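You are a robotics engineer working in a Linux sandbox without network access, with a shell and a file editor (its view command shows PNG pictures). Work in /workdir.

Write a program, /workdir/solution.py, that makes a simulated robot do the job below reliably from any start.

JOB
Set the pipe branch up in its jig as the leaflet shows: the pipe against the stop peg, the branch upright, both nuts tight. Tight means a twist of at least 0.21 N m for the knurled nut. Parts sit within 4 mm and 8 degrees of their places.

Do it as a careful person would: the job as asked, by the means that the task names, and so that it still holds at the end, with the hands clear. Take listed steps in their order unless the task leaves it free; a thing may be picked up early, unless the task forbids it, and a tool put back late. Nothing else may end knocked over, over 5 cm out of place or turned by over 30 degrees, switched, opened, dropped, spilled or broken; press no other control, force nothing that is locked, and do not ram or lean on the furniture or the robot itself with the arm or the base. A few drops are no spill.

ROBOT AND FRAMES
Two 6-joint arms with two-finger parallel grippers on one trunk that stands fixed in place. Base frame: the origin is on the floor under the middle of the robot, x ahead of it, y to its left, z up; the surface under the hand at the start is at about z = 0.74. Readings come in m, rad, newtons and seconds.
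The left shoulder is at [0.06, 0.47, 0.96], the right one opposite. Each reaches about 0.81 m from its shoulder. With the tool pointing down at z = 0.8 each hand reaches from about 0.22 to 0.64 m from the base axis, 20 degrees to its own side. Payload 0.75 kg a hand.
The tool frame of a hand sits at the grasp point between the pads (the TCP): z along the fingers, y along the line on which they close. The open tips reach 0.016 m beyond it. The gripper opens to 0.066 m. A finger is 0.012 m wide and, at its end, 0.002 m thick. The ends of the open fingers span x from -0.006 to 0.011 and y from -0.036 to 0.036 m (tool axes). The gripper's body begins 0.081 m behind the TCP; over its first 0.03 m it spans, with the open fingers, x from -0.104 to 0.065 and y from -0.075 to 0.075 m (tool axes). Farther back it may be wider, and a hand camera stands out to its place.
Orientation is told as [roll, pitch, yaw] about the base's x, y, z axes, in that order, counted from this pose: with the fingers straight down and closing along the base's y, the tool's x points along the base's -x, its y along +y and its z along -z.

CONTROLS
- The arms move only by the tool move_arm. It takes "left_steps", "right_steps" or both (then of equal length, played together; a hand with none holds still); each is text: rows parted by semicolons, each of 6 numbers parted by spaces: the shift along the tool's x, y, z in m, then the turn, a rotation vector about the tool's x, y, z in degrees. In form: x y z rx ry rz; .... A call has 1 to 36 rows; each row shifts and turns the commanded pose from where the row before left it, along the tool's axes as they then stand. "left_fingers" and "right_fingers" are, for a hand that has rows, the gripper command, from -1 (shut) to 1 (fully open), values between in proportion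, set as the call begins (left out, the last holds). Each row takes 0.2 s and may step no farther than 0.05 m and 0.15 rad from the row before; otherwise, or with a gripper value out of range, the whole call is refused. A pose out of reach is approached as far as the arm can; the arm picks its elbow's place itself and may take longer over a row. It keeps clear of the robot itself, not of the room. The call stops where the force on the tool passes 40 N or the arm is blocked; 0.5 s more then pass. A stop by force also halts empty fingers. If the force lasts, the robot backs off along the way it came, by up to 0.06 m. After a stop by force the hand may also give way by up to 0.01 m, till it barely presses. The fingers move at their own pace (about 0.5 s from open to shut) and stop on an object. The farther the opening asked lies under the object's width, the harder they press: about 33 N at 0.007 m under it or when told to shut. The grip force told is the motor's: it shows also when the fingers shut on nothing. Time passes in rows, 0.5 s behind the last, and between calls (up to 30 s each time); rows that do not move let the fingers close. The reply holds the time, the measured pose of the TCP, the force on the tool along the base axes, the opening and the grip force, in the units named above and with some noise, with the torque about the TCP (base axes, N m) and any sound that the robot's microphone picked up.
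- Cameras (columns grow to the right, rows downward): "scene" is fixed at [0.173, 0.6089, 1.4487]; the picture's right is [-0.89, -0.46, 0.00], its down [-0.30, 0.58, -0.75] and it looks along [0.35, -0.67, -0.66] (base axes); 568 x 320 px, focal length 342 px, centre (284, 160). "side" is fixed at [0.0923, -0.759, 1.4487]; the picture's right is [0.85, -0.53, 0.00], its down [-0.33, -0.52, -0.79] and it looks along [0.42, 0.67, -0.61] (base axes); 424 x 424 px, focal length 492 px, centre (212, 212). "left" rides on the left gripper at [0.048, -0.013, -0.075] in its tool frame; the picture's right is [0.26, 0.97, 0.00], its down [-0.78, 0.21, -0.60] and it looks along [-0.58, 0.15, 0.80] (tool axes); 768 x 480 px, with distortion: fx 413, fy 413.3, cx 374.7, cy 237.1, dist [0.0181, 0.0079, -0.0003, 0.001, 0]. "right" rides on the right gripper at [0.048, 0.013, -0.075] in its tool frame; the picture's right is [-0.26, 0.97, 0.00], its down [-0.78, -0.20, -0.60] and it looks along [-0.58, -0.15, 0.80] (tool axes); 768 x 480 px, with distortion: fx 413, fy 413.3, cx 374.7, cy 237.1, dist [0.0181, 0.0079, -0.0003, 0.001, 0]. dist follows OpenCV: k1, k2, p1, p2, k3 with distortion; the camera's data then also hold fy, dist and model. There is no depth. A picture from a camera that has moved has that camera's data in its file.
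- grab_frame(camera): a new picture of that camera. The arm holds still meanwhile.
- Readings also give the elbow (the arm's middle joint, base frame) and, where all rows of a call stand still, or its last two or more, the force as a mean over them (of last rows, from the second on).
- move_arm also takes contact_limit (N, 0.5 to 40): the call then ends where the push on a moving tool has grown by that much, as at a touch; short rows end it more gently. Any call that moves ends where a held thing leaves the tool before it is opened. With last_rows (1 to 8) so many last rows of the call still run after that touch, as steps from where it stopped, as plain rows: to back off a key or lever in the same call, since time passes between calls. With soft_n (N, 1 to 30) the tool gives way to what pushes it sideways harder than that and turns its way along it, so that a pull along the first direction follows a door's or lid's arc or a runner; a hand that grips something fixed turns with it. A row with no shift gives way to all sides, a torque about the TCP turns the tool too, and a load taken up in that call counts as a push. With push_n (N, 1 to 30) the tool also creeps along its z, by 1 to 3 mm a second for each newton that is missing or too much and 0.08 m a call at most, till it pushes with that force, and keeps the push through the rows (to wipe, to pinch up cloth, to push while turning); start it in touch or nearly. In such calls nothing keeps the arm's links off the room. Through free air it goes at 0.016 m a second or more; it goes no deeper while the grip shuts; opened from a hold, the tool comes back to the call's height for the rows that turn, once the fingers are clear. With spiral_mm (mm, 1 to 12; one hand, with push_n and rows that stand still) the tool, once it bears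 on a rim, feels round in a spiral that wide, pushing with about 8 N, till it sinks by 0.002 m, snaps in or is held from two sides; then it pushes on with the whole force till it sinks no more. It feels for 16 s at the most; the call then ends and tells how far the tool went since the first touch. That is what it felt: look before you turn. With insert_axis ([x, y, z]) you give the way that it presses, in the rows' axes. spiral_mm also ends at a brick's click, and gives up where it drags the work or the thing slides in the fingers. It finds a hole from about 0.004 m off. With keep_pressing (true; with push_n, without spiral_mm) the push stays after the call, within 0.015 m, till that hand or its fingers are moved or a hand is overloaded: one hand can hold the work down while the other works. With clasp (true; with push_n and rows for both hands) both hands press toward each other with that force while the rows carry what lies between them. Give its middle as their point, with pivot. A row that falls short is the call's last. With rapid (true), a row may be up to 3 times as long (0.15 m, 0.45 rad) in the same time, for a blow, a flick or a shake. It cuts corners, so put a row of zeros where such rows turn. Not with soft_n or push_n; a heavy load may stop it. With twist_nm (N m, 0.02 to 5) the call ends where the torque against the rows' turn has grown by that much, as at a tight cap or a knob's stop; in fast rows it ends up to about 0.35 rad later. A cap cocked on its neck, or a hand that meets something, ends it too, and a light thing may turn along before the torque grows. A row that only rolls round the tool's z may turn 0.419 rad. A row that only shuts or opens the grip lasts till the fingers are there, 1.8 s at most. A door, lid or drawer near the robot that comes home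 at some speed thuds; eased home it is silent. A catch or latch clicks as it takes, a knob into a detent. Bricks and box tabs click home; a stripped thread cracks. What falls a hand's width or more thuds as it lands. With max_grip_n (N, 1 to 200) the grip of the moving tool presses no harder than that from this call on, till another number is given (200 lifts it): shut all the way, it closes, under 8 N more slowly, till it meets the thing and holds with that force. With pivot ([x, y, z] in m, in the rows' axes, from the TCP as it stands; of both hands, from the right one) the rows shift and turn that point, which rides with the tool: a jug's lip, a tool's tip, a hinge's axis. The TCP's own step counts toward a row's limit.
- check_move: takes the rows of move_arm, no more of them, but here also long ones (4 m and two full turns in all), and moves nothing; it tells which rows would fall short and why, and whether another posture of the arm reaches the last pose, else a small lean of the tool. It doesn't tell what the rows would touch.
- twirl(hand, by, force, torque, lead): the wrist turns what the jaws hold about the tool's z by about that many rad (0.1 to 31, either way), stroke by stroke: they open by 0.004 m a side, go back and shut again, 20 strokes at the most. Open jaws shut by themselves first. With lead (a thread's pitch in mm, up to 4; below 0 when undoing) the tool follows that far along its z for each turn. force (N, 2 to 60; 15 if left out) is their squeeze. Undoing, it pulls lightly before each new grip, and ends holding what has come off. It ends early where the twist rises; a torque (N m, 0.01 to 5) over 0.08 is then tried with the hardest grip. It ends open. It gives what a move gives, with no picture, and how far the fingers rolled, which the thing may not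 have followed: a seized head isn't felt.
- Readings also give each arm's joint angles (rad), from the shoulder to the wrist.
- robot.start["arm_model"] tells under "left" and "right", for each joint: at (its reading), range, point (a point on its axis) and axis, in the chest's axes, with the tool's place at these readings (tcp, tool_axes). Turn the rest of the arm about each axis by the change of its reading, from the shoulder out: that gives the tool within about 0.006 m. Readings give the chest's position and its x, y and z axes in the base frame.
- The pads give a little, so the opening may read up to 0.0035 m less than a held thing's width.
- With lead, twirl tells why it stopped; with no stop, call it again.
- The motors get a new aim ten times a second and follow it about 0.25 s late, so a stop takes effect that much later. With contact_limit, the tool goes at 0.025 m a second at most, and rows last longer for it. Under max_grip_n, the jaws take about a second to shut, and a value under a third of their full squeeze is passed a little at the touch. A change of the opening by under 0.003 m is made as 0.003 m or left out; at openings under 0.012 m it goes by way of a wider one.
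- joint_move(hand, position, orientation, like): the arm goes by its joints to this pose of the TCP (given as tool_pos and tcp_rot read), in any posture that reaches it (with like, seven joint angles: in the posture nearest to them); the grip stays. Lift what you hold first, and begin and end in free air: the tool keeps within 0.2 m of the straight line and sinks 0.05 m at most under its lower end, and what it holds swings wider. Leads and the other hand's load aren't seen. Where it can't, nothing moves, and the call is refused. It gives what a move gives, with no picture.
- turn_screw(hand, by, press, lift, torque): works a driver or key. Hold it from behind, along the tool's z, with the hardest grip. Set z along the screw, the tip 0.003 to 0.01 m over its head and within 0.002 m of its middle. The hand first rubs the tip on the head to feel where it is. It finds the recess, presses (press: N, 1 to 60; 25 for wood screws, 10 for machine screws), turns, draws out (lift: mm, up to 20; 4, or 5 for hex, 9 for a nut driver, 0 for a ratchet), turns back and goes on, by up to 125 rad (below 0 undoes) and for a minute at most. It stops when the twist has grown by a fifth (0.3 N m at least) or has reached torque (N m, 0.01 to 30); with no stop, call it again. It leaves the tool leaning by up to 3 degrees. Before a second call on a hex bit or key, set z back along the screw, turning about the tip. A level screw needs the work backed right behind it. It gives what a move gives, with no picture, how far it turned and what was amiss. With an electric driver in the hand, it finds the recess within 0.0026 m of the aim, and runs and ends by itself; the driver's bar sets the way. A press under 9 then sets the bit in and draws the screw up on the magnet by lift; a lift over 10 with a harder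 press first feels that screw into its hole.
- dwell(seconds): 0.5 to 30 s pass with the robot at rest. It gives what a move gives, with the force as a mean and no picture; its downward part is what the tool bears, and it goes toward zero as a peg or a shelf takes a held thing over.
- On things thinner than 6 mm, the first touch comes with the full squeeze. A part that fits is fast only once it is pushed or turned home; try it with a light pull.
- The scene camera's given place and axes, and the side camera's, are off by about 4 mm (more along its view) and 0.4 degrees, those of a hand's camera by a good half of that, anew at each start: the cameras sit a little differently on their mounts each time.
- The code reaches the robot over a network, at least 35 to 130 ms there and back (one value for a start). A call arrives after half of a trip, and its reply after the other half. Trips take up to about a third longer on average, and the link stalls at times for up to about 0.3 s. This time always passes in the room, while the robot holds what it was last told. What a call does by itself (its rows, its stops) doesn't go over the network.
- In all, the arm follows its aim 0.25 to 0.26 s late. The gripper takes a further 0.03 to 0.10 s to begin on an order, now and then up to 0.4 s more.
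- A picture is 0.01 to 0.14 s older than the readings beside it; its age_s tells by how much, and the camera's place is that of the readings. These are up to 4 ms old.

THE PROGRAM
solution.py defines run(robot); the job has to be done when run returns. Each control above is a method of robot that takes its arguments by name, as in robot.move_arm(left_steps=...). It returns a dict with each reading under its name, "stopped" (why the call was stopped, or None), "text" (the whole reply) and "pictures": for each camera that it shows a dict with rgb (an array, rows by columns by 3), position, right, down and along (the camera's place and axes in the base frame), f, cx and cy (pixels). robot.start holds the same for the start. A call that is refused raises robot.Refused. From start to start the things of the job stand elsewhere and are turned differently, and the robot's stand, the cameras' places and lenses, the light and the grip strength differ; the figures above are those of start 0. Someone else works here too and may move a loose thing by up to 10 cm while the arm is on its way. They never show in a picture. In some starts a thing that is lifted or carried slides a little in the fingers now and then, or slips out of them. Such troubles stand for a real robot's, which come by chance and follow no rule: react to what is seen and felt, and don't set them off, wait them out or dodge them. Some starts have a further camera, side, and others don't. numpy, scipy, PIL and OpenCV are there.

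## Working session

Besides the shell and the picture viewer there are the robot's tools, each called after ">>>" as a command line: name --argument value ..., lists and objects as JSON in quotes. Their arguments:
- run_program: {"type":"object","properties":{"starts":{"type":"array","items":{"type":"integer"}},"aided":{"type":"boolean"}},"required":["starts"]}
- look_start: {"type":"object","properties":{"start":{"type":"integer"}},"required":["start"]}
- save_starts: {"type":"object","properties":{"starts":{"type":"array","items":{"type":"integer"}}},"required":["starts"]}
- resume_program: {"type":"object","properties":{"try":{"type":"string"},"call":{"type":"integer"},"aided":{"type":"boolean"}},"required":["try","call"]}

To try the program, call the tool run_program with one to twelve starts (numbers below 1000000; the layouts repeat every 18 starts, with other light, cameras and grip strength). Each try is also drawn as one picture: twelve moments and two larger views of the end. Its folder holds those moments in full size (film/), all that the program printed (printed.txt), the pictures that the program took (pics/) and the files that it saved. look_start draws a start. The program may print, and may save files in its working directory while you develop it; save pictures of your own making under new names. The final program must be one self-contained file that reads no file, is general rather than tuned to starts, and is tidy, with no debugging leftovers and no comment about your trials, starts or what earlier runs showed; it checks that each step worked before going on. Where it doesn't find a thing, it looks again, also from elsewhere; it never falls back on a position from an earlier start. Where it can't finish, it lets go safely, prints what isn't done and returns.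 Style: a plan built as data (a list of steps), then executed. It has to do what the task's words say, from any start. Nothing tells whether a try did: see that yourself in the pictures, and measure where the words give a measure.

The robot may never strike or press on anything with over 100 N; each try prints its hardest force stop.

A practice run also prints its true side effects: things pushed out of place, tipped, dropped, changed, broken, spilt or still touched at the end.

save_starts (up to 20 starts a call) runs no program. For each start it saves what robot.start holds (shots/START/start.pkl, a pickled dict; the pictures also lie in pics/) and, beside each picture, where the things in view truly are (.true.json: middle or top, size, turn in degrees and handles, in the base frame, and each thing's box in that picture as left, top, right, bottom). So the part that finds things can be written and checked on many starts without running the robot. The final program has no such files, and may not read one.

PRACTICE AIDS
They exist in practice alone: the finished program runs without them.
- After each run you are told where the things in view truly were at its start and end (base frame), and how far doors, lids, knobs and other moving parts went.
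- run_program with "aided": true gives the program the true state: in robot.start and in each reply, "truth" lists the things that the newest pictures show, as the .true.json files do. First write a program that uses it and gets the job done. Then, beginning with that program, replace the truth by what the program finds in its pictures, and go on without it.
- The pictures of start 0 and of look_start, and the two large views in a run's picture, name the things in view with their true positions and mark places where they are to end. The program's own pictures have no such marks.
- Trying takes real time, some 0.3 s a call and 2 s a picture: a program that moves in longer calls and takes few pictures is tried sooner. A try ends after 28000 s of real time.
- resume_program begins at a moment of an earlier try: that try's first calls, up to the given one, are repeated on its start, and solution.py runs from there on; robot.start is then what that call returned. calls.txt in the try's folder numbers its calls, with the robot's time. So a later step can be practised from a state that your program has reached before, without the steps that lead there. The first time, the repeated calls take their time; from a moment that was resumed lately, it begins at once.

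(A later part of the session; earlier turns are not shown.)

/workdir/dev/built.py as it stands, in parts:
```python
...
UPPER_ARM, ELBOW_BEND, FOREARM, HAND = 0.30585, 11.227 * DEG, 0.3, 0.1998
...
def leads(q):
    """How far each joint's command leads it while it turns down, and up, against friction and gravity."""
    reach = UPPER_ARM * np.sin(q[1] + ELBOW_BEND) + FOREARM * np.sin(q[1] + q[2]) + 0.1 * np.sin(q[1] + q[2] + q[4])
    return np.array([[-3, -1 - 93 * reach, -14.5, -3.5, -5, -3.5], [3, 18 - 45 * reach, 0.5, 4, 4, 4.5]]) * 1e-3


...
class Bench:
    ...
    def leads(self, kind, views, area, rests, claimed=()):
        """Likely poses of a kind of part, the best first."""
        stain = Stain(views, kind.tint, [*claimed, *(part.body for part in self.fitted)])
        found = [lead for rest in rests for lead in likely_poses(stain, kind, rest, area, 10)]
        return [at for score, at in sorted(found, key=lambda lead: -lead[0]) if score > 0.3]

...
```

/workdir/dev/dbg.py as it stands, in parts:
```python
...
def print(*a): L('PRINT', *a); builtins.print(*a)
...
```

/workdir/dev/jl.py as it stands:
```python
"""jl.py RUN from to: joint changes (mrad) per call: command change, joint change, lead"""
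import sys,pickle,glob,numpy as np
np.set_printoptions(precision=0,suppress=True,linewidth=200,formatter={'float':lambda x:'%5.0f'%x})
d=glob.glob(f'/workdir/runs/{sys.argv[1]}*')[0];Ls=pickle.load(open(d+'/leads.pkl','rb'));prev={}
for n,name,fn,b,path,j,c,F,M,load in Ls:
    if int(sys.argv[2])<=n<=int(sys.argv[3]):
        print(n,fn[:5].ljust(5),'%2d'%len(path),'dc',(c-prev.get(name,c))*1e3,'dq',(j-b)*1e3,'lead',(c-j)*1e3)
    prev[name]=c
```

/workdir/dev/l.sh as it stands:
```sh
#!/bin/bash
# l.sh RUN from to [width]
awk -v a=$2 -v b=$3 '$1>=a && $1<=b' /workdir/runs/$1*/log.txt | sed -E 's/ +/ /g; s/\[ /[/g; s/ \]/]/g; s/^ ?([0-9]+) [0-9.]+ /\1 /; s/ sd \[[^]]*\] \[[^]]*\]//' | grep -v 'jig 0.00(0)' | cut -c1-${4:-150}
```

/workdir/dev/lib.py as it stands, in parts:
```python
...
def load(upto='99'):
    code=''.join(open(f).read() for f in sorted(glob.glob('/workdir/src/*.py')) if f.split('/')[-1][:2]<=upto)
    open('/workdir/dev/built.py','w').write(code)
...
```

```bash
cd /workdir; dev/l.sh 029_start22 405 436 170 | grep -v '\] jig' | cut -c1-170; python dev/jl.py 029_start22 424 433
```

```text
405 glide to [-122.8 -236.5 62.4] tilt32 roll10 -> [-125.3 -237.8 54.5] tilt32 roll11 lag [5.6 5.3 28.4] F [4.6 5. -7.4] w 43.1
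406 [406] pipe 0.73(310) step [-0.7 -0.3 0.9] [0.4 -0.2 0.3] -> [-125.7 -238.6 54.8] h86.0 l1.0
406 load True [-125.7 -238.6 54.8] h86.0 l1.0 | truth drilled pipe [-126. -238. 54.] err [0.3 -0.6 0.8] yaw -94.0 tilt 1
406 INSERT
406 BRING
407 go right [0.1 2.9 86.8] tilt31 roll10 -> [-3.1 -2.1 78.1] tilt30 roll9 lag [6.6 6. 20.6] F [-7.2 -7.2 -3.2] w 42.9 q [42.2 60.9 39.4 22.1 53.8 122.8]
408 [408] pipe 0.77(308) step [-0.2 0. 0.1] [0.1 -1.8 -0.7] -> [-2.5 -1.6 78.6] h-90.7 l2.7
408 load True [-2.5 -1.6 78.6] h-90.7 l2.7 | truth drilled pipe [-2. -2. 78.] err [-0.5 0.4 0.6] yaw 89.0 tilt 3
409 hover 12 over [0.1 2.6 56.6] tilt33 roll10 -> [0.4 2.5 62.4] tilt33 roll10 lag [4.9 2.5 14.8] F [1.3 0.5 -2.3] w 42.9 miss -0 -9 3 7 -11 -2
410 [410] pipe 0.78(306) step [0.2 0. 0.] [0.1 -1.2 -0.2] -> [-0.2 3.2 61.5] h-90.0 l1.3
410 load True [-0.2 3.2 61.5] h-90.0 l1.3 | truth drilled pipe [0. 3. 61.] err [-0.2 0.2 0.5] yaw 90.0 tilt 2
411 inch (-4 5 0 26 -10 -18)>(-3 10 -1 27 -22 -20) [1.4 4.3 58.] tilt34 roll10 lag [4.9 1.8 17.6] F [2.3 1.5 3.4] w 42.9
412 inch (-2 0 0 3 9 -1)>(-4 0 0 7 10 -3) [1. 2.5 57.7] tilt34 roll9 lag [4.1 2.2 17.] F [-2.1 -0.7 -1.] w 42.9
412 crept 0.8 1.0
412 SINK
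413 inch (1 3 0 -0 0 1)>(0 0 0 2 0 0) [0.8 2.7 57.8] tilt34 roll9 lag [3.4 2.1 15.1] F [0.4 0.2 1.4] w 42.9
414 inch (0 3 0 0 0 0)>(0 0 0 2 0 -2) [0.6 3. 57.9] tilt34 roll9 lag [3.2 2. 12.9] F [-5.5 -3.7 -2.5] w 42.9
415 inch (0 3 0 0 0 0)>(0 1 0 2 -2 -2) [0.6 3.3 57.5] tilt34 roll9 lag [2.7 1.5 11.] F [3.7 3.1 5.6] w 42.9
415 SUNK [0.5 0.5 -0.] Fz 5.6
416 [416] pipe 0.78(306) step [0.1 0. 0.] [0.1 -0.2 -0.1] -> [0.3 4.4 58.3] h-90.0 l0.4
416 load True [0.3 4.4 58.3] h-90.0 l0.4 | truth drilled pipe [0. 4. 58.] err [0.3 0.4 0.3] yaw 90.0 tilt 0
416 SLIDE
417 inch (-2 -1 0 -0 6 -1)>(-0 5 -10 -3 4 2) [1.2 3.1 58.] tilt34 roll9 lag [2.6 0.4 11.2] F [4.1 3.8 5.4] w 42.9
418 inch (-2 -1 0 -0 6 -1)>(1 0 -6 -5 9 4) [0.6 3.3 59.2] tilt34 roll9 lag [3.2 -0.4 11.] F [-3.3 -1.5 -2.2] w 42.9
419 inch (-2 -1 0 0 6 -1)>(0 0 4 4 -5 -4) [0.3 3.5 58.3] tilt34 roll9 lag [3. -1.7 11.] F [8.5 8.9 6.4] w 42.9
420 inch (-2 -1 0 -0 6 -1)>(-1 -3 5 1 0 -3) [0.1 2.6 58.4] tilt34 roll9 lag [3.3 -2.5 10.9] F [5.9 10.2 -0.9] w 43.1
421 inch (-2 -1 0 -0 6 -1)>(0 0 0 0 0 -2) [0.1 2.6 58.4] tilt34 roll9 lag [3.7 -3.5 10.8] F [13.7 15.7 -0.4] w 43.1
422 inch (-2 -1 0 -0 6 -1)>(0 0 0 0 0 -2) [0.1 2.6 58.4] tilt34 roll9 lag [3.5 -4.7 10.8] F [16. 18.9 1.4] w 42.9
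423 inch (-2 -1 0 -0 6 -1)>(0 0 0 4 3 -5) [-0.8 2.8 58.4] tilt34 roll9 lag [3.9 -5.6 10.5] F [10.5 14.9 -2.9] w 43.1
424 inch (-2 -1 0 -0 6 -1)>(0 0 -2 0 0 -2) [-0.5 3.2 59.1] tilt34 roll9 lag [4. -6.7 10.5] F [13.3 17.6 -2.7] w 43.1
425 inch (-2 -1 0 -0 6 -1)>(-2 0 -5 -2 18 -7) [-1.7 1.4 59.5] tilt34 roll9 lag [5.3 -7.1 9.1] F [9.9 15.2 -4.8] w 43.3
426 inch (-2 -1 0 -0 5 -1)>(0 0 0 0 2 0) [-2. 1.2 59.3] tilt34 roll9 lag [5.2 -8.2 8.9] F [22.4 26.2 -3.] w 43.1
427 inch (-2 -1 0 -0 5 -1)>(0 0 0 4 0 -5) [-2.4 1.7 59.5] tilt34 roll9 lag [5.4 -9.3 8.9] F [13.9 20.9 -4.6] w 43.1
428 inch (-2 -1 0 -0 5 -1)>(-2 -2 2 7 0 -7) [-2.1 1.5 60.6] tilt34 roll9 lag [5.6 -10.4 8.7] F [25.7 30.8 -1.3] w 43.1
429 inch (-2 -1 0 -0 5 -1)>(0 0 2 0 0 -2) [-2.5 1.2 59.8] tilt34 roll9 lag [5.6 -11.5 8.8] F [19.3 26.6 -4.8] w 43.1
430 inch (-2 -1 0 -0 5 -1)>(0 0 0 0 0 0) [-2.5 1.2 59.8] tilt34 roll9 lag [5.6 -12.7 8.7] F [19.6 29.1 -5.6] w 43.1
431 STOPPED stopped in row 1 (right hand): the force on the tool passed its limit at 40 N (the readings are from after the stop); the commanded pose is now the measured o
432 settle -> [-2.9 1.8 59.7] tilt34 roll9 lag [3.7 4.5 27.5] F [6.7 7. -0.1] w 43.1
432 !! slide: the right arm was stopped: stopped in row 1 (right hand): the force on the tool passed its limit at 40 N (the readings are from after the stop); the command
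432 !! insert: the right arm was stopped: stopped in row 1 (right hand): the force on the tool passed its limit at 40 N (the readings are from after the stop); the comman
432 FREE_HAND
433 fingers None grip 20.8 -> [-2.3 2.1 61.2] tilt34 roll9 lag [3.7 4.5 27.5] F [6.2 5.7 -0.3] w 43.1
434 glide to [-2.3 2.1 91.2] tilt34 roll9 -> [-6.3 -3.3 65.3] tilt32 roll7 lag [10. 9.3 71.3] F [3.3 2.9 -9.1] w 43.1
434 SET_DOWN
434 BRING
435 go right [-121.7 -234.8 50.1] tilt34 roll9 -> [-122.8 -234.9 45.9] tilt34 roll9 lag [0.4 2.4 5.] F [0.5 -0.4 -1.1] w 42.4 q [45.3 51.2 66.8 -11.2 92. -40.4]
436 [436] pipe 0.28(308) step [0. -0.1 -0.6] [-0.2 1.6 -0.7] -> [-123.1 -235.6 46.2] h86.6 l0.5
424 inch   1 dc [   -2    -1     0    -0     6    -1] dq [    0     0    -2     0     0    -2] lead [  -14   -16    -7    -9    38    12]
425 inch   1 dc [   -2    -1     0    -0     6    -1] dq [   -2     0    -5    -2    18    -7] lead [  -14   -17    -2    -7    26    18]
426 inch   1 dc [   -2    -1     0    -0     5    -1] dq [    0     0     0     0     2     0] lead [  -15   -17    -2    -7    29    16]
427 inch   1 dc [   -2    -1     0    -0     5    -1] dq [    0     0     0     4     0    -5] lead [  -17   -18    -2   -11    35    20]
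428 inch   1 dc [   -2    -1     0    -0     5    -1] dq [   -2    -2     2     7     0    -7] lead [  -17   -17    -4   -18    40    26]
429 inch   1 dc [   -2    -1     0    -0     5    -1] dq [    0     0     2     0     0    -2] lead [  -19   -17    -6   -18    46    27]
430 inch   1 dc [   -2    -1     0    -0     5    -1] dq [    0     0     0     0     0     0] lead [  -21   -18    -6   -18    51    25]
432 inch   1 dc [   23   -19    -3    14   -49   -23] dq [    2     0     0    -4    -2     2] lead [    0   -37    -9     0     5     1]
433 set_f  4 dc [    0     0     0     0     0     0] dq [    0    -2     0     0    -2     0] lead [    0   -35    -9     0     7     1]
```

```bash
cd /workdir; dev/l.sh 029_start32 86 150 190 | grep -v -E '\] jig|\] vee' | sed -E 's/inch \([^)]*\)>\([^)]*\)/inch/; s/ tilt[0-9]+ roll-?[0-9]+//g; s/truth vee block/T/'
```

```text
86 load True [-127.5 -147.2 34.7] h-131.7 l0.6 | T [-127. -147. 51.] err [-0.4 -0. 0.7] yaw 138.0 tilt 1
86 INSERT
86 BRING
88 go right [-15.7 97.8 73.6] -> [-17. 99.8 69.5] lag [3.3 3.3 15.8] F [-1.4 -3.8 -1.5] w 23.5 q [57.2 63.7 33.1 -15.8 71.7 -117.4]
89 load True [-2.3 98.5 55.] h0.0 l2.9 | T [-2. 99. 72.] err [0.6 -0.5 -0.] yaw -90.0 tilt 3
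90 hover 12 over [-15.9 97.9 43.9] -> [-17. 99.1 44.8] lag [6.4 10.4 48.1] F [8. 13. -5.8] w 23.5 miss -1 -22 11 -8 -8 5
91 load True [-1.4 97.6 30.7] h-0.1 l0.2 | T [-1. 98. 48.] err [-0.4 -0.4 -0.3] yaw -90.0 tilt 0
92 inch [-17. 100.4 46.9] lag [7.4 9.6 45.8] F [6.5 10. -5.5] w 23.5
93 inch [-16.6 98.9 46.8] lag [8.8 8.8 45.8] F [-0.3 -0.5 -4.8] w 23.5
94 inch [-16.7 98.5 46.8] lag [8.9 8.9 45.4] F [-0.4 -1.6 -5.9] w 23.5
95 inch [-14.9 98. 47.2] lag [8. 9.6 44.9] F [3.1 5.1 -5.7] w 23.5
96 inch [-14.7 98.5 47.9] lag [7.3 9.7 44.2] F [3.4 6.6 -5.] w 23.5
97 inch [-14.7 98.5 47.9] lag [6.4 9.9 43.] F [3.7 5.6 -5.1] w 23.5
98 inch [-14.8 98.3 48.2] lag [6. 10.2 42.7] F [-0.2 -0.3 -5.1] w 23.5
99 inch [-14.7 98.1 48.8] lag [5.8 10.7 41.] F [1. 1.6 -4.3] w 23.5
100 inch [-14.7 98.7 49.1] lag [6. 10.1 39.1] F [-0.2 -1.5 -4.3] w 23.5
101 inch [-14. 99.4 49.7] lag [4.6 9. 37.] F [4. 5.5 -4.] w 23.5
102 inch [-16.5 99.9 46.7] lag [5.3 8.6 37.7] F [6.4 9.3 -4.8] w 23.5
103 inch [-16.7 98.9 48.6] lag [6.5 8.7 36.3] F [-3.7 -4.4 -4.7] w 23.5
104 inch [-16.4 99.4 49.3] lag [7.3 8.4 34.3] F [-0.2 0.9 -3.3] w 23.5
105 inch [-15.9 100.7 49.6] lag [7. 6.5 31.7] F [3.1 5.9 -3.9] w 23.5
106 inch [-15. 99.4 46.8] lag [7.1 6.4 33.5] F [4.4 7.8 -4.2] w 23.5
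107 inch [-16. 97.5 44.3] lag [7.2 7.1 34.7] F [2.8 6.4 -4.] w 23.5
107 crept 0.7 0.9
107 SINK
108 inch [-16.2 97.1 44.3] lag [7. 7.1 32.5] F [-1.1 -1.7 -4.2] w 23.5
109 inch [-16.2 97.1 44.3] lag [6.9 7.3 30.5] F [1.9 2.2 -2.9] w 23.5
110 inch [-15.2 98.9 47.3] lag [6.1 6.6 26.5] F [-3.8 -6.7 -3.3] w 23.5
111 inch [-14.1 98.9 49.3] lag [5.2 5.8 22.7] F [-4.3 -7.6 -3.9] w 23.5
112 inch [-14.2 99.6 51.7] lag [3.3 5.5 18.1] F [-0.6 0.1 -2.5] w 23.5
113 inch [-14.1 100.2 50.] lag [2.5 4.7 17.1] F [2. 1.7 -1.5] w 23.5
114 inch [-14.7 98.8 49.1] lag [2.5 4.7 15.7] F [-1.5 -2.1 -2.7] w 23.5
115 inch [-15.9 99.3 48.8] lag [2.4 5. 14.7] F [1.2 3.9 -1.9] w 23.5
116 inch [-15.9 99.3 48.8] lag [2.4 4.6 13.1] F [-1.2 -2.6 -1.9] w 23.5
117 inch [-16.8 97. 44.3] lag [2.9 5.7 14.4] F [-4.1 -6.4 -2.] w 23.5
118 inch [-16.6 97.5 43.8] lag [3.3 6. 13.3] F [-5.5 -9.8 -0.4] w 23.5
119 inch [-15.9 98. 43.8] lag [2.7 5.6 11.7] F [-6.9 -9.5 0.4] w 23.5
120 inch [-15.5 98.7 43.6] lag [2.1 4.5 9.8] F [-0.8 -2.9 1.8] w 23.5
121 inch [-15.4 99. 43.4] lag [0.9 3.9 8.2] F [-1.8 -3.2 8.7] w 23.5
122 load True [0.7 97.6 30.] h-2.0 l1.7 | T [0. 97. 47.] err [0.3 0.3 0.] yaw -92.0 tilt 1
123 inch [-15.6 99.5 43.9] lag [0.4 4.2 8.1] F [-4.9 -8.1 3.3] w 23.5
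124 inch [-15.6 99.4 43.4] lag [-0.5 3. 6.1] F [2.2 4.2 11.1] w 23.5
125 load True [0.7 97.6 30.1] h-2.0 l1.7 | T [0. 97. 47.] err [0.3 0.3 0.1] yaw -92.0 tilt 1
126 inch [-15.1 99.6 43.4] lag [-1. 3.4 6.] F [1.8 3.7 10.4] w 23.5
127 load True [0.6 97.6 30.] h-2.0 l1.7 | T [0. 97. 47.] err [0.3 0.3 0.] yaw -92.0 tilt 1
128 inch [-15.3 99.4 43.1] lag [-1.7 3.7 6.1] F [2. 3.1 10.3] w 23.5
129 load True [0.6 97.6 30.] h-2.0 l1.7 | T [0. 97. 47.] err [0.2 0.3 0.] yaw -92.0 tilt 1
130 stir 2.0 -> [-16.5 98.7 42.5] lag [-0.4 3.8 6.2] F [-2.1 -1.6 5.] w 23.5
131 inch [-16.6 99.3 40.8] lag [-0.2 3.3 7.] F [1.7 3. 4.6] w 23.8
132 inch [-16.3 98.6 39.9] lag [-0.2 3.1 3.9] F [-4.3 -8.9 3.9] w 23.5
133 inch [-16.7 98.6 38.8] lag [-0.1 3.1 0.4] F [-6.9 -11. 6.7] w 23.5
134 inch [-16.6 98.7 38.2] lag [-0.2 2.9 -3.5] F [-10.1 -15.3 11.6] w 23.5
135 load True [0. 97.1 27.2] h-2.1 l6.1 | T [-2. 97. 44.] err [0.2 -0.1 0.1] yaw -92.0 tilt 6
136 inch [-16.3 99.1 39.] lag [-0.5 2.7 -7.3] F [-6.9 -8. 16.7] w 23.5
137 load True [0.2 97.1 27.4] h-2.1 l6.5 | T [-2. 97. 44.] err [0.2 -0.1 0.3] yaw -92.0 tilt 6
138 stir 3.0 -> [-17.1 98.8 37.9] lag [-0.4 2.7 -6.9] F [-11.8 -14.6 16.5] w 23.5
139 load True [0.2 97.1 27.5] h-2.1 l6.6 | T [-2. 97. 44.] err [0.2 -0.1 0.4] yaw -92.0 tilt 6
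140 stir 4.0 -> [-16.6 99.2 38.1] lag [-0.6 2.5 -6.8] F [-11.4 -13.6 18.4] w 23.5
141 load True [0.2 97.2 27.4] h-1.9 l6.5 | T [-2. 97. 44.] err [0.2 0.1 0.2] yaw -92.0 tilt 6
142 STOPPED stopped in row 5 (right hand): the force on the tool passed its limit at 40 N (the readings are from after the stop); the commanded pose is now the measured one
143 settle -> [-16.5 98.9 39.4] lag [4.2 5.9 23.3] F [2.7 4.4 0.] w 23.5
143 !! stir: the right arm was stopped: stopped in row 5 (right hand): the force on the tool passed its limit at 40 N (the readings are from after the stop); the commanded pose is now the me
143 !! sink: the right arm was stopped: stopped in row 5 (right hand): the force on the tool passed its limit at 40 N (the readings are from after the stop); the commanded pose is now the me
143 !! insert: the right arm was stopped: stopped in row 5 (right hand): the force on the tool passed its limit at 40 N (the readings are from after the stop); the commanded pose is now the 
143 FREE_HAND
144 fingers None grip 32.8 -> [-16.6 98.6 38.7] lag [4.1 5.9 23.3] F [1.8 4.4 2.2] w 23.5
145 glide to [-16.6 98.6 68.7] -> [-19.9 93.9 47.5] lag [8.6 12.7 62.1] F [2.4 4.5 -7.7] w 23.5
145 SET_DOWN
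145 BRING
146 STOPPED stopped in row 4 (right hand): the force on the tool passed its limit at 40 N (the readings are from after the stop); the commanded pose is now the measured one
147 settle -> [-38.5 65.4 31.9] lag [3.9 5.4 24.7] F [2.9 5.2 -4.4] w 23.5
147 !! go: the right arm was stopped: stopped in row 4 (right hand): the force on the tool passed its limit at 40 N (the readings are from after the stop); the commanded pose is now the meas
147 !! bring: the right arm was stopped: stopped in row 4 (right hand): the force on the tool passed its limit at 40 N (the readings are from after the stop); the commanded pose is now the m
147 !! set_down: the right arm was stopped: stopped in row 4 (right hand): the force on the tool passed its limit at 40 N (the readings are from after the stop); the commanded pose is now th
148 glide to [-38.5 65.4 61.9] -> [-40.9 64.1 54.5] lag [7.4 9.7 44.9] F [-0.5 -0.3 -5.5] w 23.5
148 SET_DOWN
148 BRING
149 go right [-114.7 -133.7 41.9] -> [-115.7 -133.5 39.3] lag [1.9 -0.1 2.5] F [0.8 0.9 -2.3] w 23.5 q [42. 38.9 87.9 3.4 72.9 -3.8]
150 load True [-126.5 -145.7 29.3] h-132.6 l1.4 | T [-127. -146. 48.] err [0.1 0.2 -1.8] yaw 137.0 tilt 1
```

```bash
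cd /workdir; for d in runs/02[5-9]*; do [ -f $d/log.txt ] && echo "$(basename $d) $(sed -n '/STEP 3/,/STEP 4/p' $d/log.txt | grep -E 'inspected True' | head -1 | sed -E 's/.*truth drilled pipe//; s/ err \[[^]]*\]//; s/ +/ /g') :: $(sed -n '/STEP 3/,/STEP 4/p' $d/log.txt | grep PLAN | head -3| sed -E 's/.*PLAN //; s/\[[^]]*\]//g; s/goal.*//; s/ +/ /g' | tr '\n' ';')"; done | grep -v ' :: $' | cut -c1-220; ls shots | head -30; python - <<'E'
import json,glob
for s in range(18):
    fs=glob.glob(f'/workdir/shots/{s}/**/*.true.json',recursive=True)
    seen={}
    for f in fs:
        t=json.load(open(f)); t=t if isinstance(t,list) else t.get('things',t)
        for o in t:
            if 'drilled' in o['name']: seen=o
    print(s,{k:seen.get(k) for k in ('centre','yaw','tilt')})
E
```

```text
027_start0  [ 36. -298. 31.] yaw -85.0 tilt 5 :: right final True cost 0.5 skew 0 w 42 pick tilt4 roll2 put tilt8 roll0 ;
027_start13  [ -85. -272. 21.] yaw 89.0 tilt 0 :: right final True cost 4.7 skew 0 w 42 pick tilt30 roll20 put tilt30 roll20 ;
027_start2  [ -35. -315. 34.] yaw -90.0 tilt 0 :: right final True cost 2.8 skew 0 w 42 pick tilt24 roll10 put tilt25 roll10 ;
027_start8  [ -26. -354. 24.] yaw 19.0 tilt 0 :: right final True cost 3.7 skew 0 w 42 pick tilt18 roll10 put tilt18 roll10 ;right final True cost 2.1 skew 0 w 42 pick tilt23 roll7 put tilt25 roll10 ;
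028_start0  [ 36. -298. 31.] yaw -85.0 tilt 5 :: right final c0.5 w42 tilt4 roll2 > tilt8 roll0 ;
028_start15  [-123. -293. 21.] yaw 77.0 tilt 0 :: right relay c11.4 w42 tilt16 roll-15 > tilt12 roll10 ;right relay c11.9 w42 tilt20 roll-14 > tilt33 roll30 ;right relay c19.0 w42 tilt21 roll-20 > tilt12 roll10 ;
028_start2  [ -35. -315. 34.] yaw -90.0 tilt 0 :: right final c2.8 w42 tilt24 roll10 > tilt25 roll10 ;
028_start4  [-122. -237. 21.] yaw -94.0 tilt 0 :: right final c3.2 w42 tilt32 roll11 > tilt31 roll10 ;
028_start7  [ -37. -367. 27.] yaw 173.0 tilt 8 :: right final c6.3 w42 tilt9 roll7 > tilt8 roll0 ;
028_start8  [ -26. -354. 24.] yaw 19.0 tilt 0 :: right final c3.7 w42 tilt18 roll10 > tilt18 roll10 ;
029_start19  [ 7. -335. 24.] yaw 177.0 tilt 1 :: right final c1.0 w42 tilt16 roll-0 > tilt15 roll0 ;
029_start21  [ -35. -315. 34.] yaw -90.0 tilt 0 :: right final c1.6 w42 tilt18 roll10 > tilt18 roll10 ;
029_start22  [-122. -237. 21.] yaw -94.0 tilt 0 :: right final c3.1 w42 tilt31 roll10 > tilt31 roll10 ;right final c3.4 w42 tilt32 roll11 > tilt31 roll10 ;
029_start23  [ -62. -325. 27.] yaw -10.0 tilt 4 :: right final c3.9 w42 tilt27 roll8 > tilt25 roll10 ;left final c2.1 w42 tilt15 roll13 > tilt21 roll20 ;
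029_start24  [ -81. -412. 22.] yaw 91.0 tilt 10 :: right final c3.9 w42 tilt13 roll10 > tilt21 roll20 ;right final c2.7 w42 tilt20 roll-12 > tilt18 roll10 ;
029_start27  [ -35. -315. 34.] yaw -90.0 tilt 0 :: right final c1.8 w42 tilt24 roll10 > tilt25 roll10 ;
029_start28  [ 59. -340. 27.] yaw -87.0 tilt 3 :: right final c2.2 w42 tilt26 roll0 > tilt22 roll0 ;
029_start30  [ 58. -306. 23.] yaw 176.0 tilt 68 :: right relay c9.9 w42 tilt28 roll-28 > tilt20 roll20 ;right final c2.3 w42 tilt15 roll-2 > tilt25 roll20 ;right final c3.2 w42 tilt15 roll-4 > tilt25 roll20 ;
029_start31  [ -85. -272. 21.] yaw 89.0 tilt 0 :: right final c4.6 w42 tilt18 roll10 > tilt18 roll10 ;
029_start32  [ 46. -327. 28.] yaw 22.0 tilt 3 :: right final c0.3 w42 tilt10 roll1 > tilt8 roll0 ;
029_start33  [-123. -293. 21.] yaw 77.0 tilt 0 :: right final c1.2 w42 tilt13 roll10 > tilt12 roll10 ;
0
1
10
11
12
13
14
15
16
17
2
3
4
5
6
7
8
9
0 {'centre': [0.507, -0.358, 0.771], 'yaw': -85.0, 'tilt': 5}
1 {'centre': [0.528, -0.395, 0.764], 'yaw': 177.0, 'tilt': 1}
2 {'centre': [0.486, -0.325, 0.774], 'yaw': -90.0, 'tilt': 0}
3 {'centre': [0.486, -0.325, 0.774], 'yaw': -90.0, 'tilt': 0}
4 {'centre': [0.399, -0.197, 0.761], 'yaw': -94.0, 'tilt': 0}
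5 {'centre': [0.459, -0.285, 0.767], 'yaw': -10.0, 'tilt': 4}
6 {'centre': [0.44, -0.422, 0.762], 'yaw': 91.0, 'tilt': 10}
7 {'centre': [0.434, -0.427, 0.767], 'yaw': 173.0, 'tilt': 8}
8 {'centre': [0.495, -0.364, 0.764], 'yaw': 19.0, 'tilt': 0}
9 {'centre': [0.486, -0.325, 0.774], 'yaw': -90.0, 'tilt': 0}
10 {'centre': [0.58, -0.35, 0.767], 'yaw': -87.0, 'tilt': 3}
11 {'centre': [0.456, -0.375, 0.764], 'yaw': -170.0, 'tilt': 23}
12 {'centre': [0.529, -0.316, 0.763], 'yaw': 176.0, 'tilt': 68}
13 {'centre': [0.386, -0.332, 0.761], 'yaw': 89.0, 'tilt': 0}
14 {'centre': [0.517, -0.387, 0.768], 'yaw': 22.0, 'tilt': 3}
15 {'centre': [0.348, -0.403, 0.761], 'yaw': 77.0, 'tilt': 0}
16 {'centre': [0.436, -0.375, 0.774], 'yaw': -90.0, 'tilt': 0}
17 {'centre': [0.437, -0.244, 0.764], 'yaw': 0.0, 'tilt': 0}
```

```bash
cd /workdir/dev; cat > t14.py <<'E'
"""fit the shoulder's and elbow's leads with load"""
from lib import *
W={'pipe':.52,'vee block':.31,'flange':.2,'strap':.14,'saddle':.1,'stop peg':.085,'branch pipe':.07,'nut':.06,None:0}
R={}
for f in sorted(glob.glob('/workdir/runs/02[89]*/leads.pkl')):
    for n,name,fn,before,path,q,cmd,force,mom,load in pickle.load(open(f,'rb')):
        if len(path)<4 or abs(force[2])>12 or force[2]>3 or fn not in('glide','swing'): continue
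        moved=q-before;lead=cmd-q
        last=path[-1]-path[max(len(path)-5,0)]
        s=q[1]+q[2]
        h=np.sin(s)*np.cos(q[4])+np.cos(s)*np.sin(q[4])*np.cos(q[3])
        a=np.array([UPPER_ARM*np.sin(q[1]+ELBOW_BEND),FOREARM*np.sin(s),HAND*h])
        for j in(1,2):
            if abs(last[j])>.02 and abs(moved[j])>.03 and last[j]*moved[j]>0:
                R.setdefault((j,last[j]>0),[]).append([1,*a,W[load]*a[j-1:].sum(),lead[j]*1e3,-leads(q)[0,1]*1e3])
for k in sorted(R):
    v=np.array(R[k]);X,y=v[:,:5],v[:,5];w=np.ones(len(y))
    for _ in range(10):
        c=np.linalg.lstsq(X*w[:,None],y*w)[0];r=y-X@c;w=1/np.sqrt(1+(r/5)**2)
    print(k,len(y),c,'mad',np.median(abs(r)))
    if k==(1,False):
        p=X@c
        for lo in range(30,85,5):
            m=(-p>=lo)&(-p<lo+5)
            if m.any(): print('   ',lo,m.sum(),np.percentile(r[m],[5,25,50,75,95]))
E
python t14.py
```

```text
(1, np.False_) 1512 [-12.95 -91.84 -51.48 -17.48 -63.48] mad 2.0419080491606714
    30 42 [-4.18 -1.28  0.57  1.81  4.08]
    35 108 [-3.18 -1.3   0.24  2.13  4.58]
    40 204 [-4.17 -1.29  0.32  2.29  5.49]
    45 264 [-4.46 -1.93 -0.13  1.61  4.6 ]
    50 462 [-5.23 -2.23 -0.01  2.2   5.22]
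    55 78 [-5.99 -1.96 -0.44  2.15  5.46]
    60 38 [-5.37 -3.15 -0.61  1.1   4.55]
    65 31 [-5.08 -2.1  -0.22  1.74  4.42]
    70 4 [-22.33  -5.99   2.85   5.07   5.51]
    75 1 [4.8 4.8 4.8 4.8 4.8]
(1, np.True_) 998 [  5.96 -28.54 -13.95  -7.09 -33.77] mad 2.3653724418244586
(2, np.False_) 957 [ -4.2   -6.05 -32.56  -2.81 -21.42] mad 4.3622844906054254
(2, np.True_) 1145 [  6.61  -3.81 -16.95  -0.22 -33.39] mad 2.753225920898487
```

```bash
cd /workdir; dev/l.sh 029_start24 458 485 190 | grep -v -E '\] jig' | sed -E 's/inch \([^)]*\)>\([^)]*\)/inch/; s/ step \[[^]]*\] \[[^]]*\]//' | cut -c1-190 | head -50
```

```text
458 inch [-190.5 58.4 14.2] tilt23 roll0 lag [3.7 3.8 7.6] F [-2.6 -4.3 1.6] w 44.4
459 inch [-189.9 57. 13.8] tilt23 roll-0 lag [1.5 3.4 7.2] F [-1. -1.7 1.2] w 44.4
460 inch [-190.5 55.8 13.3] tilt22 roll-0 lag [0.2 4.5 7.2] F [-1.3 -2.8 1.] w 44.4
461 inch [-193.1 57.1 13.3] tilt22 roll0 lag [1. 3.7 7.] F [0.2 -0.9 0.5] w 44.4
461 crept 1.0 0.2
462 fingers 0 grip 22.2 -> [-193.5 56.4 12.8] tilt22 roll-0 lag [1.2 4.5 7.2] F [-1.4 -3.3 2.9] w 28.4
463 glide to [-193.5 56.4 52.8] tilt22 roll-0 -> [-194.2 56.4 52.2] tilt22 roll-0 lag [4.3 10.4 35.] F [0.7 0. -3.9] w 28.4
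464 [464] nut 0.71(204) -> [-194.3 55.5 40.3] h-0.5 l0.7| truth knurled nut [-194. 56. 48.] err [-0.3 -0.4 0.3] yaw 134.0 tilt 0
464 load True [-194.3 55.5 40.3] h-0.5 l0.7 | truth knurled nut [-194. 56. 48.] err [-0.3 -0.4 0.3] yaw 134.0 tilt 0
464 INSERT
464 BRING
465 STOPPED stopped in row 5 (right hand): the held thing left the tool; the commanded pose is now the measured one
466 settle -> [-162.4 43.8 132.3] tilt21 roll-1 lag [2. 3.6 19.] F [1.2 1. 0.] w 0.0
466 !! go: the right arm was stopped: stopped in row 5 (right hand): the held thing left the tool; the commanded pose is now the measured one
466 !! bring: the right arm was stopped: stopped in row 5 (right hand): the held thing left the tool; the commanded pose is now the measured one
466 !! insert: the right arm was stopped: stopped in row 5 (right hand): the held thing left the tool; the commanded pose is now the measured one
466 FREE_HAND
467 fingers None grip 17.6 -> [-162.3 44. 133.5] tilt22 roll-1 lag [2. 3.6 18.9] F [1.1 1.3 0.] w 0.0
467 LET_GO
468 fingers 0.055999999999999994 grip 0.2 -> [-162.3 44. 133.5] tilt22 roll-1 lag [2. 3.6 18.8] F [1.5 2.2 -0.2] w 55.7
469 glide to [-167.9 34.5 161.4] tilt22 roll-1 -> [-168.2 33.9 162.] tilt21 roll-1 lag [0.5 1. 28.2] F [3. 5.3 -1.3] w 55.7
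470 glide to [-173.7 24.6 199.9] tilt21 roll-1 -> [-173.5 24.7 201.4] tilt21 roll-1 lag [0.6 1.7 31.6] F [0.6 0.2 -2.6] w 55.7
470 inspect nut [-162.4 43.2 120.2] h1.1 l1.2
471 go right [-228.2 32.2 272.8] tilt8 roll0 -> [-228.9 33.5 273.1] tilt8 roll0 lag [-0.5 0. 7.4] F [-2.6 -7.9 -3.2] w 65.8 q [66.5 38.7 39.1 -5.5 97. 44.]
473 go right [-174.4 -22.2 272.8] tilt8 roll0 -> [-173.8 -23. 274.3] tilt8 roll0 lag [-1.2 -2.6 24.3] F [4. 6.8 2.2] w 65.8 q [54.8 30.2 53.6 4.9 89.9 -36.3]
474 [472] nut 0.12(103) -> [-162.4 43.2 120.2] h1.1 l1.2| truth pipe flange [-123. 88. 9.] err [-39.4 -44.6 119.3] yaw 82.0 tilt 0
474 [474] nut 0.04(102) -> [-162.4 43.2 120.2] h1.1 l1.2| truth pipe flange [-123. 88. 9.] err [-39.4 -44.6 119.3] yaw 82.0 tilt 0
474 inspected False [-162.4 43.2 120.2] h1.1 l1.2 | truth pipe flange [-123. 88. 9.] err [-39.4 -44.6 119.3] yaw 82.0 tilt 0
475 go right [-253. 35.1 263.6] tilt0 roll0 -> [-252.1 35.7 264.9] tilt0 roll0 lag [-1.2 0.4 7.1] F [-1.2 -2.9 -0.2] w 65.8 q [66.7 43.2 32.1 0.2 104.7 45.]
477 go right [-217. -5.1 269.1] tilt4 roll0 -> [-217.2 -5.3 269.4] tilt4 roll0 lag [-1.2 -4.5 24.9] F [3.6 7.5 1.7] w 65.8 q [61.4 40.9 35.5 0.6 107.8 0.2]
479 go right [-173.1 -28.9 269.1] tilt4 roll0 -> [-172.8 -29. 268.9] tilt4 roll-0 lag [0.1 -3.3 25.8] F [4.7 8.7 3.] w 65.8 q [57.3 39.8 37.6 -2.5 105.7 -45.]
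480 inspect nut [-234. 31.7 16.1] h0.0 l180.0
481 go right [-259.9 31.9 165.1] tilt8 roll0 -> [-259.5 32.3 166.] tilt8 roll0 lag [-2.2 1.6 2.9] F [0.3 0.4 1.7] w 65.8 q [65.1 45.5 47.4 5.8 93.4 37.6]
483 go right [-227.6 -34.7 152.6] tilt8 roll0 -> [-227.5 -33.5 153.4] tilt8 roll-0 lag [2.7 1.2 21.2] F [3.7 5.8 -0.3] w 65.8 q [58.8 25.8 84.4 6.7 64.4 -50.9]
484 [482] nut 0.52(135) -> [-233.9 31.5 16.4] h80.7 l180.0| truth knurled nut [-233. 32. 8.] err [-0.9 -0.5 0.3] yaw 129.0 tilt 180
484 [484] nut 0.48(126) -> [-233.7 31.4 16.2] h67.0 l179.9| truth knurled nut [-233. 32. 8.] err [-0.7 -0.6 0.2] yaw 129.0 tilt 180
484 inspected True [-233.7 31.4 16.2] h67.0 l179.9 | truth knurled nut [-233. 32. 8.] err [-0.7 -0.6 0.2] yaw 129.0 tilt 180
484 PLAN none
484 SWIVEL
484 !! swivel: no hand can take the nut to its place
484 inspect nut [-233.7 31.4 16.2] h67.0 l179.9
485 go right [-259.7 31.6 165.2] tilt8 roll0 -> [-259.3 31.5 165.8] tilt8 roll0 lag [-0.3 3.1 7.5] F [-2.6 -7.9 -1.1] w 65.8 q [65.2 45.1 48.1 5.3 92.9 37.6]
```

```bash
cd /workdir; for d in runs/02[3-9]*; do [ -f $d/log.txt ] || continue; grep -n 'STOPPED.*held thing' $d/log.txt | cut -d: -f1 | while read n; do echo "$(basename $d) $(head -$n $d/log.txt | grep STEP | tail -1 | sed -E 's/.*STEP //; s/\(.*//') | $(sed -n "$n,+2p" $d/log.txt | grep -E 'settle|!!' | head -2 | sed -E 's/ +/ /g; s/lag.*//; s/: the (right|left) arm was stopped: stopped//; s/\((right|left).*//' | tr '\n' ' ') | $(tail -n +$n $d/log.txt | grep -m1 'inspected True' | sed -E 's/.*truth//; s/err \[[^]]*\]//; s/ +/ /g')"; done; done; ls runs | grep -E '^02[3-9]' | sed 's/.*start//' | sort -n | uniq | tr '\n' ' '
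```

```text
027_start0 2 stop peg  |  166 248.8 settle -> [121.9 346.8 76.6] tilt2 roll-0   166 248.8 !! glide in row 9   |  stop peg [119. 351. 31.] yaw -5.0 tilt 0
028_start8 8 left nut  |  723 1216.2 settle -> [-31.9 374.2 49.2] tilt29 roll-1   723 1216.2 !! glide in row 7   |  knurled nut [-29. 372. 8.] yaw 46.0 tilt 0
029_start21 7 right nut  |  393 593.5 settle -> [-180.6 -20.8 45.9] tilt8 roll0   393 593.5 !! go in row 19   |  knurled nut [-176. -29. 8.] yaw 102.0 tilt 0
029_start21 8 left nut  |  548 1041.5 settle -> [-186.6 202. 52.6] tilt29 roll-0   548 1041.5 !! set_fingers in row 1   |  knurled nut [-187. 202. 8.] yaw 145.0 tilt 0
029_start24 7 right nut  |  466 704.1 settle -> [-162.4 43.8 132.3] tilt21 roll-1   466 704.1 !! go in row 5   |  knurled nut [-233. 32. 8.] yaw 129.0 tilt 180
029_start32 1 left vee block  |  174 267.7 settle -> [-114.6 -134.1 52. ] tilt23 roll-0   174 267.7 !! glide in row 8   |  vee block [-126. -146. 17.] yaw 138.0 tilt 0
029_start32 1 left vee block  |  204 315.8 settle -> [-137.7 -160.1 53.3] tilt6 roll-0   204 315.8 !! glide in row 8   |  vee block [-124. -145. 17.] yaw 136.0 tilt 0
029_start32 2 stop peg  |  346 523.7 settle -> [-162.7 98.2 79.2] tilt1 roll0   346 523.7 !! glide in row 9   |  stop peg [-163. 99. 31.] yaw -42.0 tilt 0
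029_start32 5 right strap  |  532 784.6 settle -> [ 24.2 -252.7 45.2] tilt8 roll-1   532 784.6 !! glide in row 8   |  square tube leg [ -6. 500. 55.] yaw -90.0 tilt 0
0 2 4 7 8 12 13 15 19 21 22 23 24 27 28 29 30 31 32 33 
```

```bash
cd /workdir; dev/l.sh 029_start28 424 516 190 | grep -v -E '\] jig' | sed -E 's/inch \([^)]*\)>\([^)]*\)/inch/; s/ step \[[^]]*\] \[[^]]*\]//; s/truth clamp strap/T/' | cut -c1-170 | awk 'NR<48 || NR>88' | head -90
```

```text
424 [422] strap 0.21(191) -> [6.4 -428.8 0.] h159.8 l0.0
424 [424] strap 0.26(174) -> [6.4 -428.8 0.] h159.8 l0.0
424 [422] strap 0.21(184) -> [6.4 -428.8 0.] h-20.2 l0.0
424 [424] strap 0.28(167) -> [6.4 -428.8 0.] h-20.2 l0.0
424 [422] strap 0.50(161) -> [46.9 -439. 0.1] h169.0 l0.4
424 [424] strap 0.64(142) -> [47.1 -439.4 -0.2] h168.9 l0.3
424 [422] strap 0.63(158) -> [47.2 -439.2 -0.2] h-10.9 l0.5
424 [424] strap 0.77(139) -> [47.3 -439.4 -0.3] h-11.1 l0.4
424 inspected True [47.3 -439.4 -0.3] h-11.1 l0.4 | T [49. -439. 5.] err [-1.8 -0.4 -0.4] yaw -101.0 tilt 0
424 PLAN right relay c11.8 w22 [68.8 -443.6 9.4] tilt7 roll-0 > [-262. 0. 9.5] tilt7 roll0 goal [-240. 0. 0.] h180.0 l0.0
424 PICK
425 go right [77.3 -445.1 78.8] tilt7 roll-0 -> [78. -447.1 79.1] tilt7 roll-0 lag [5.1 2.7 6.9] F [-5.3 -0.2 1.] w 36.0 q [2.1 50.7 54.5 -2.1 79.2 12.]
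426 [426] strap 0.69(223) -> [47.6 -439.4 0.4] h-11.1 l0.5
427 glide to [72.7 -444.2 39.9] tilt7 roll-0 -> [72.5 -442.9 37.7] tilt7 roll-0 lag [1.8 1.6 5.5] F [2.1 0.4 0.7] w 36.0
428 [428] strap 0.72(288) -> [47. -439.4 0.4] h-11.2 l0.6
429 hover 6 over [68.5 -443.6 10.1] tilt7 roll-0 -> [71.7 -443.6 17.7] tilt6 roll-0 lag [1.3 0.8 1.7] F [1.7 -0.2 0.5] w 36.0 miss 1 5 -3 -1 4 5
430 inch [68.3 -444.9 9.5] tilt7 roll-1 lag [2.3 1.5 4.5] F [-1.4 -0.5 0.8] w 36.0
431 inch [67.9 -444.1 9.6] tilt7 roll-0 lag [2.8 2. 4.7] F [-4.6 0.1 0.4] w 36.0
431 crept 0.7 -0.5
432 fingers 0 grip 33.0 -> [66.8 -443.8 8.7] tilt7 roll-0 lag [3.4 1.6 4.8] F [-7.1 0. 2.3] w 21.5
433 glide to [66.8 -443.8 48.7] tilt7 roll-0 -> [65.6 -443. 46.] tilt8 roll-0 lag [12.2 1.8 35.1] F [-0.6 -1. -4.3] w 21.5
434 [434] strap 0.78(301) -> [44.9 -439.7 38.] h-11.5 l0.8
434 load True [44.9 -439.7 38.] h-11.5 l0.8 | T [47. -439. 41.] err [-2.1 -0.6 1.9] yaw -101.0 tilt 1
434 SET_DOWN
434 BRING
435 go right [-260.8 -0.1 36.7] tilt7 roll0 -> [-261.9 1.2 36.] tilt7 roll0 lag [0.8 1. 3.5] F [-0.8 1.3 0.4] w 21.5 q [71.9 41.2 82.4 -12.2 52.5 -104.7]
436 [436] strap 0.78(300) -> [-240.4 1.7 27.8] h179.9 l0.4
436 load True [-240.4 1.7 27.8] h179.9 l0.4 | T [-241. -1. 32.] err [0.7 2.7 0.6] yaw 90.0 tilt 1
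437 hover 12 over [-260.8 -0. 6.8] tilt8 roll0 -> [-259.9 4. 18.] tilt8 roll-1 lag [0.8 1.9 2.7] F [0.1 1.9 -0.2] w 21.5 miss -3 -3 3 4 -7 -6
438 [438] strap 0.76(301) -> [-237.9 5.6 10.5] h179.8 l1.3
438 load True [-237.9 5.6 10.5] h179.8 l1.3 | T [-239. 3. 14.] err [1.1 2.5 1.3] yaw 90.0 tilt 2
439 inch [-260.9 0.8 11.8] tilt8 roll-0 lag [0.8 2.1 2.7] F [0.4 1.6 0.1] w 21.5
440 inch [-261.1 0.4 10.8] tilt8 roll0 lag [1.4 2.7 2.5] F [0.3 0.8 0.8] w 21.5
441 inch [-261. 0.9 10.9] tilt8 roll-0 lag [2. 3.4 2.1] F [0.6 0.6 1.7] w 21.5
441 crept 1.0 4.2
441 SINK
442 inch [-261. 0.9 10.9] tilt8 roll-0 lag [2.3 3.6 0.4] F [0.2 -0.2 0.] w 21.5
443 inch [-261.3 0.1 10.4] tilt8 roll-0 lag [2.5 3.4 -1.3] F [0.3 0.5 -0.6] w 21.5
444 inch [-261.3 0.1 10.4] tilt8 roll-0 lag [2.9 3.6 -3.] F [-0.4 -0.3 0.1] w 21.5
445 inch [-261.3 0.1 10.4] tilt8 roll-0 lag [3.4 3.5 -4.9] F [-0.6 0.2 0.4] w 21.5
446 inch [-261.3 -0.1 9.9] tilt8 roll0 lag [3.9 3.6 -6.7] F [0.7 -0.3 0.6] w 21.5
447 inch [-261.3 -0.1 9.9] tilt8 roll0 lag [4.2 3.9 -8.2] F [0.2 -0.4 -0.2] w 21.5
448 inch [-261.3 -0.1 9.9] tilt8 roll0 lag [4.6 3.9 -10.2] F [0.3 -1.2 3.3] w 21.5
449 inch [-261.3 -0.1 9.9] tilt8 roll0 lag [4.7 4. -11.9] F [-0.8 0.3 3.7] w 21.5
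450 inch [-261.3 -0.1 9.9] tilt8 roll0 lag [5. 3.9 -13.9] F [-0.5 -1.4 4.2] w 21.5
451 inch [-261.3 -0.1 9.9] tilt8 roll0 lag [5.3 3.9 -15.8] F [-0.9 -0.3 3.7] w 21.5
452 inch [-261.3 0.1 9.9] tilt8 roll-0 lag [5.7 3.9 -17.5] F [-0.8 -0.6 4.3] w 21.5
494 inch [-261.4 -0.3 8.9] tilt8 roll0 lag [16.9 -10.6 -97.9] F [-0.4 -1.4 5.4] w 21.3
495 inch [-261.4 -0.3 8.9] tilt8 roll0 lag [17. -11. -99.9] F [-0.1 -1.4 4.5] w 21.3
496 inch [-261.4 -0.3 8.9] tilt8 roll0 lag [17.1 -11.5 -101.8] F [-0.4 -0.6 4.3] w 21.3
497 inch [-261.4 -0.3 8.9] tilt8 roll0 lag [17.2 -12. -103.7] F [-0.7 -1.5 4.4] w 21.3
498 inch [-261.4 -0.3 8.9] tilt8 roll0 lag [17.2 -12.4 -105.5] F [-0.9 -0.8 4.2] w 21.3
499 inch [-261.4 -0.3 8.9] tilt8 roll0 lag [17.3 -12.9 -107.5] F [-0.9 -1.2 4.2] w 21.3
500 inch [-261.4 -0.3 8.9] tilt8 roll0 lag [17.4 -13.4 -109.3] F [-1. -0.8 3.6] w 21.3
501 inch [-261.4 -0.3 8.9] tilt8 roll0 lag [17.5 -13.9 -111.3] F [-0.8 -1.1 4.7] w 21.3
501 SUNK [-0.6 -0.1 1.1] Fz 4.7
501 LET_GO
504 inch [-241.4 51.6 97.8] tilt15 roll-8 lag [20.1 -10.1 -80.7] F [0. -1. -5.3] w 21.3
505 fingers 0.048 grip 0.0 -> [-240.9 52.9 102.6] tilt15 roll-9 lag [19.7 -11.8 -85.7] F [0.3 1.5 -2.7] w 48.3
506 glide to [-247.1 48.2 131.6] tilt15 roll-9 -> [-265.8 74.9 240.8] tilt14 roll-7 lag [17.2 -22.7 -81.6] F [-0.3 -0.7 -3.4] w 48.3
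508 settle -> [-268.8 88.9 314.1] tilt17 roll-10 lag [-0.6 -1.3 12.1] F [-0.5 -2.4 -0.8] w 48.3
508 !! glide: the right arm was stopped: out of reach
508 !! let_go: the right arm was stopped: out of reach
508 !! set_down: the right arm was stopped: out of reach
508 FREE_HAND
509 fingers None grip 0.1 -> [-269.1 88. 319.3] tilt17 roll-10 lag [-0.3 -0.1 7.4] F [-1.2 -1.7 0.3] w 48.3
509 LET_GO
510 fingers 0.058300000000000005 grip 0.1 -> [-268.9 88.9 318.6] tilt17 roll-10 lag [-0.5 -0.5 7.8] F [-0.3 0.2 0.1] w 58.3
510 !! glide: the way is out of reach
510 !! let_go: the way is out of reach
510 inspect strap [-220.1 53. 91.6] h-179.4 l9.9
511 go right [-289.2 34. 248.7] tilt8 roll0 -> [-289. 34.2 249.8] tilt8 roll0 lag [0.5 -2.6 25.] F [1.8 9. 2.8] w 66.0 q [74.9 30.7 57.8 -9.1 83.8 48.4]
513 go right [-226.8 -18.6 248.7] tilt8 roll0 -> [-226.4 -18.4 250.1] tilt8 roll-0 lag [-0.3 -1.9 22.5] F [3.8 7.5 2.6] w 66.0 q [62.4 23.9 68.8 1.1 78.2 -34.6]
514 [512] strap 0.11(155) -> [-220.1 53. 91.6] h-179.4 l9.9
514 [514] strap 0.04(186) -> [-220.1 53. 91.6] h-179.4 l9.9
514 [512] strap 0.09(187) -> [-220.1 53. 91.6] h0.6 l9.9
514 [514] strap 0.04(186) -> [-220.1 53. 91.6] h0.6 l9.9
514 [512] strap 0.08(198) -> [-235.8 31.7 91.6] h-41.6 l9.9
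514 [514] strap 0.11(206) -> [-235.8 31.7 91.6] h-41.6 l9.9
514 [512] strap 0.08(195) -> [-235.8 31.7 91.6] h-41.6 l9.9
514 [514] strap 0.32(193) -> [-233.5 28.8 89.7] h-50.8 l23.3
514 inspected False [-233.5 28.8 89.7] h-50.8 l23.3 | T [-219. 56. 5.] err [-12.7 -26.6 89.1] yaw -145.0 tilt 180
515 go right [-314.1 51.6 272.3] tilt0 roll0 -> [-313.9 50.9 273.3] tilt0 roll-0 lag [-1.3 1.1 6.4] F [-0.8 -4. -1.2] w 66.0 q [75.7 41.2 34.6 -3.4 102.2 58.8]
```

```bash
cd /workdir; cat > solution.py <<'E'
def run(robot):
    print(robot.start['text'])
    for k in range(2):
        r = robot.move_arm(right_steps='0 0 0.001 0 0 0; 0 0 0.001 0 0 0')
        print(r['stopped'], r['text'][:1500])
    robot.grab_frame(camera='scene'); robot.grab_frame(camera='left')
E
```

```text
(no output)
```

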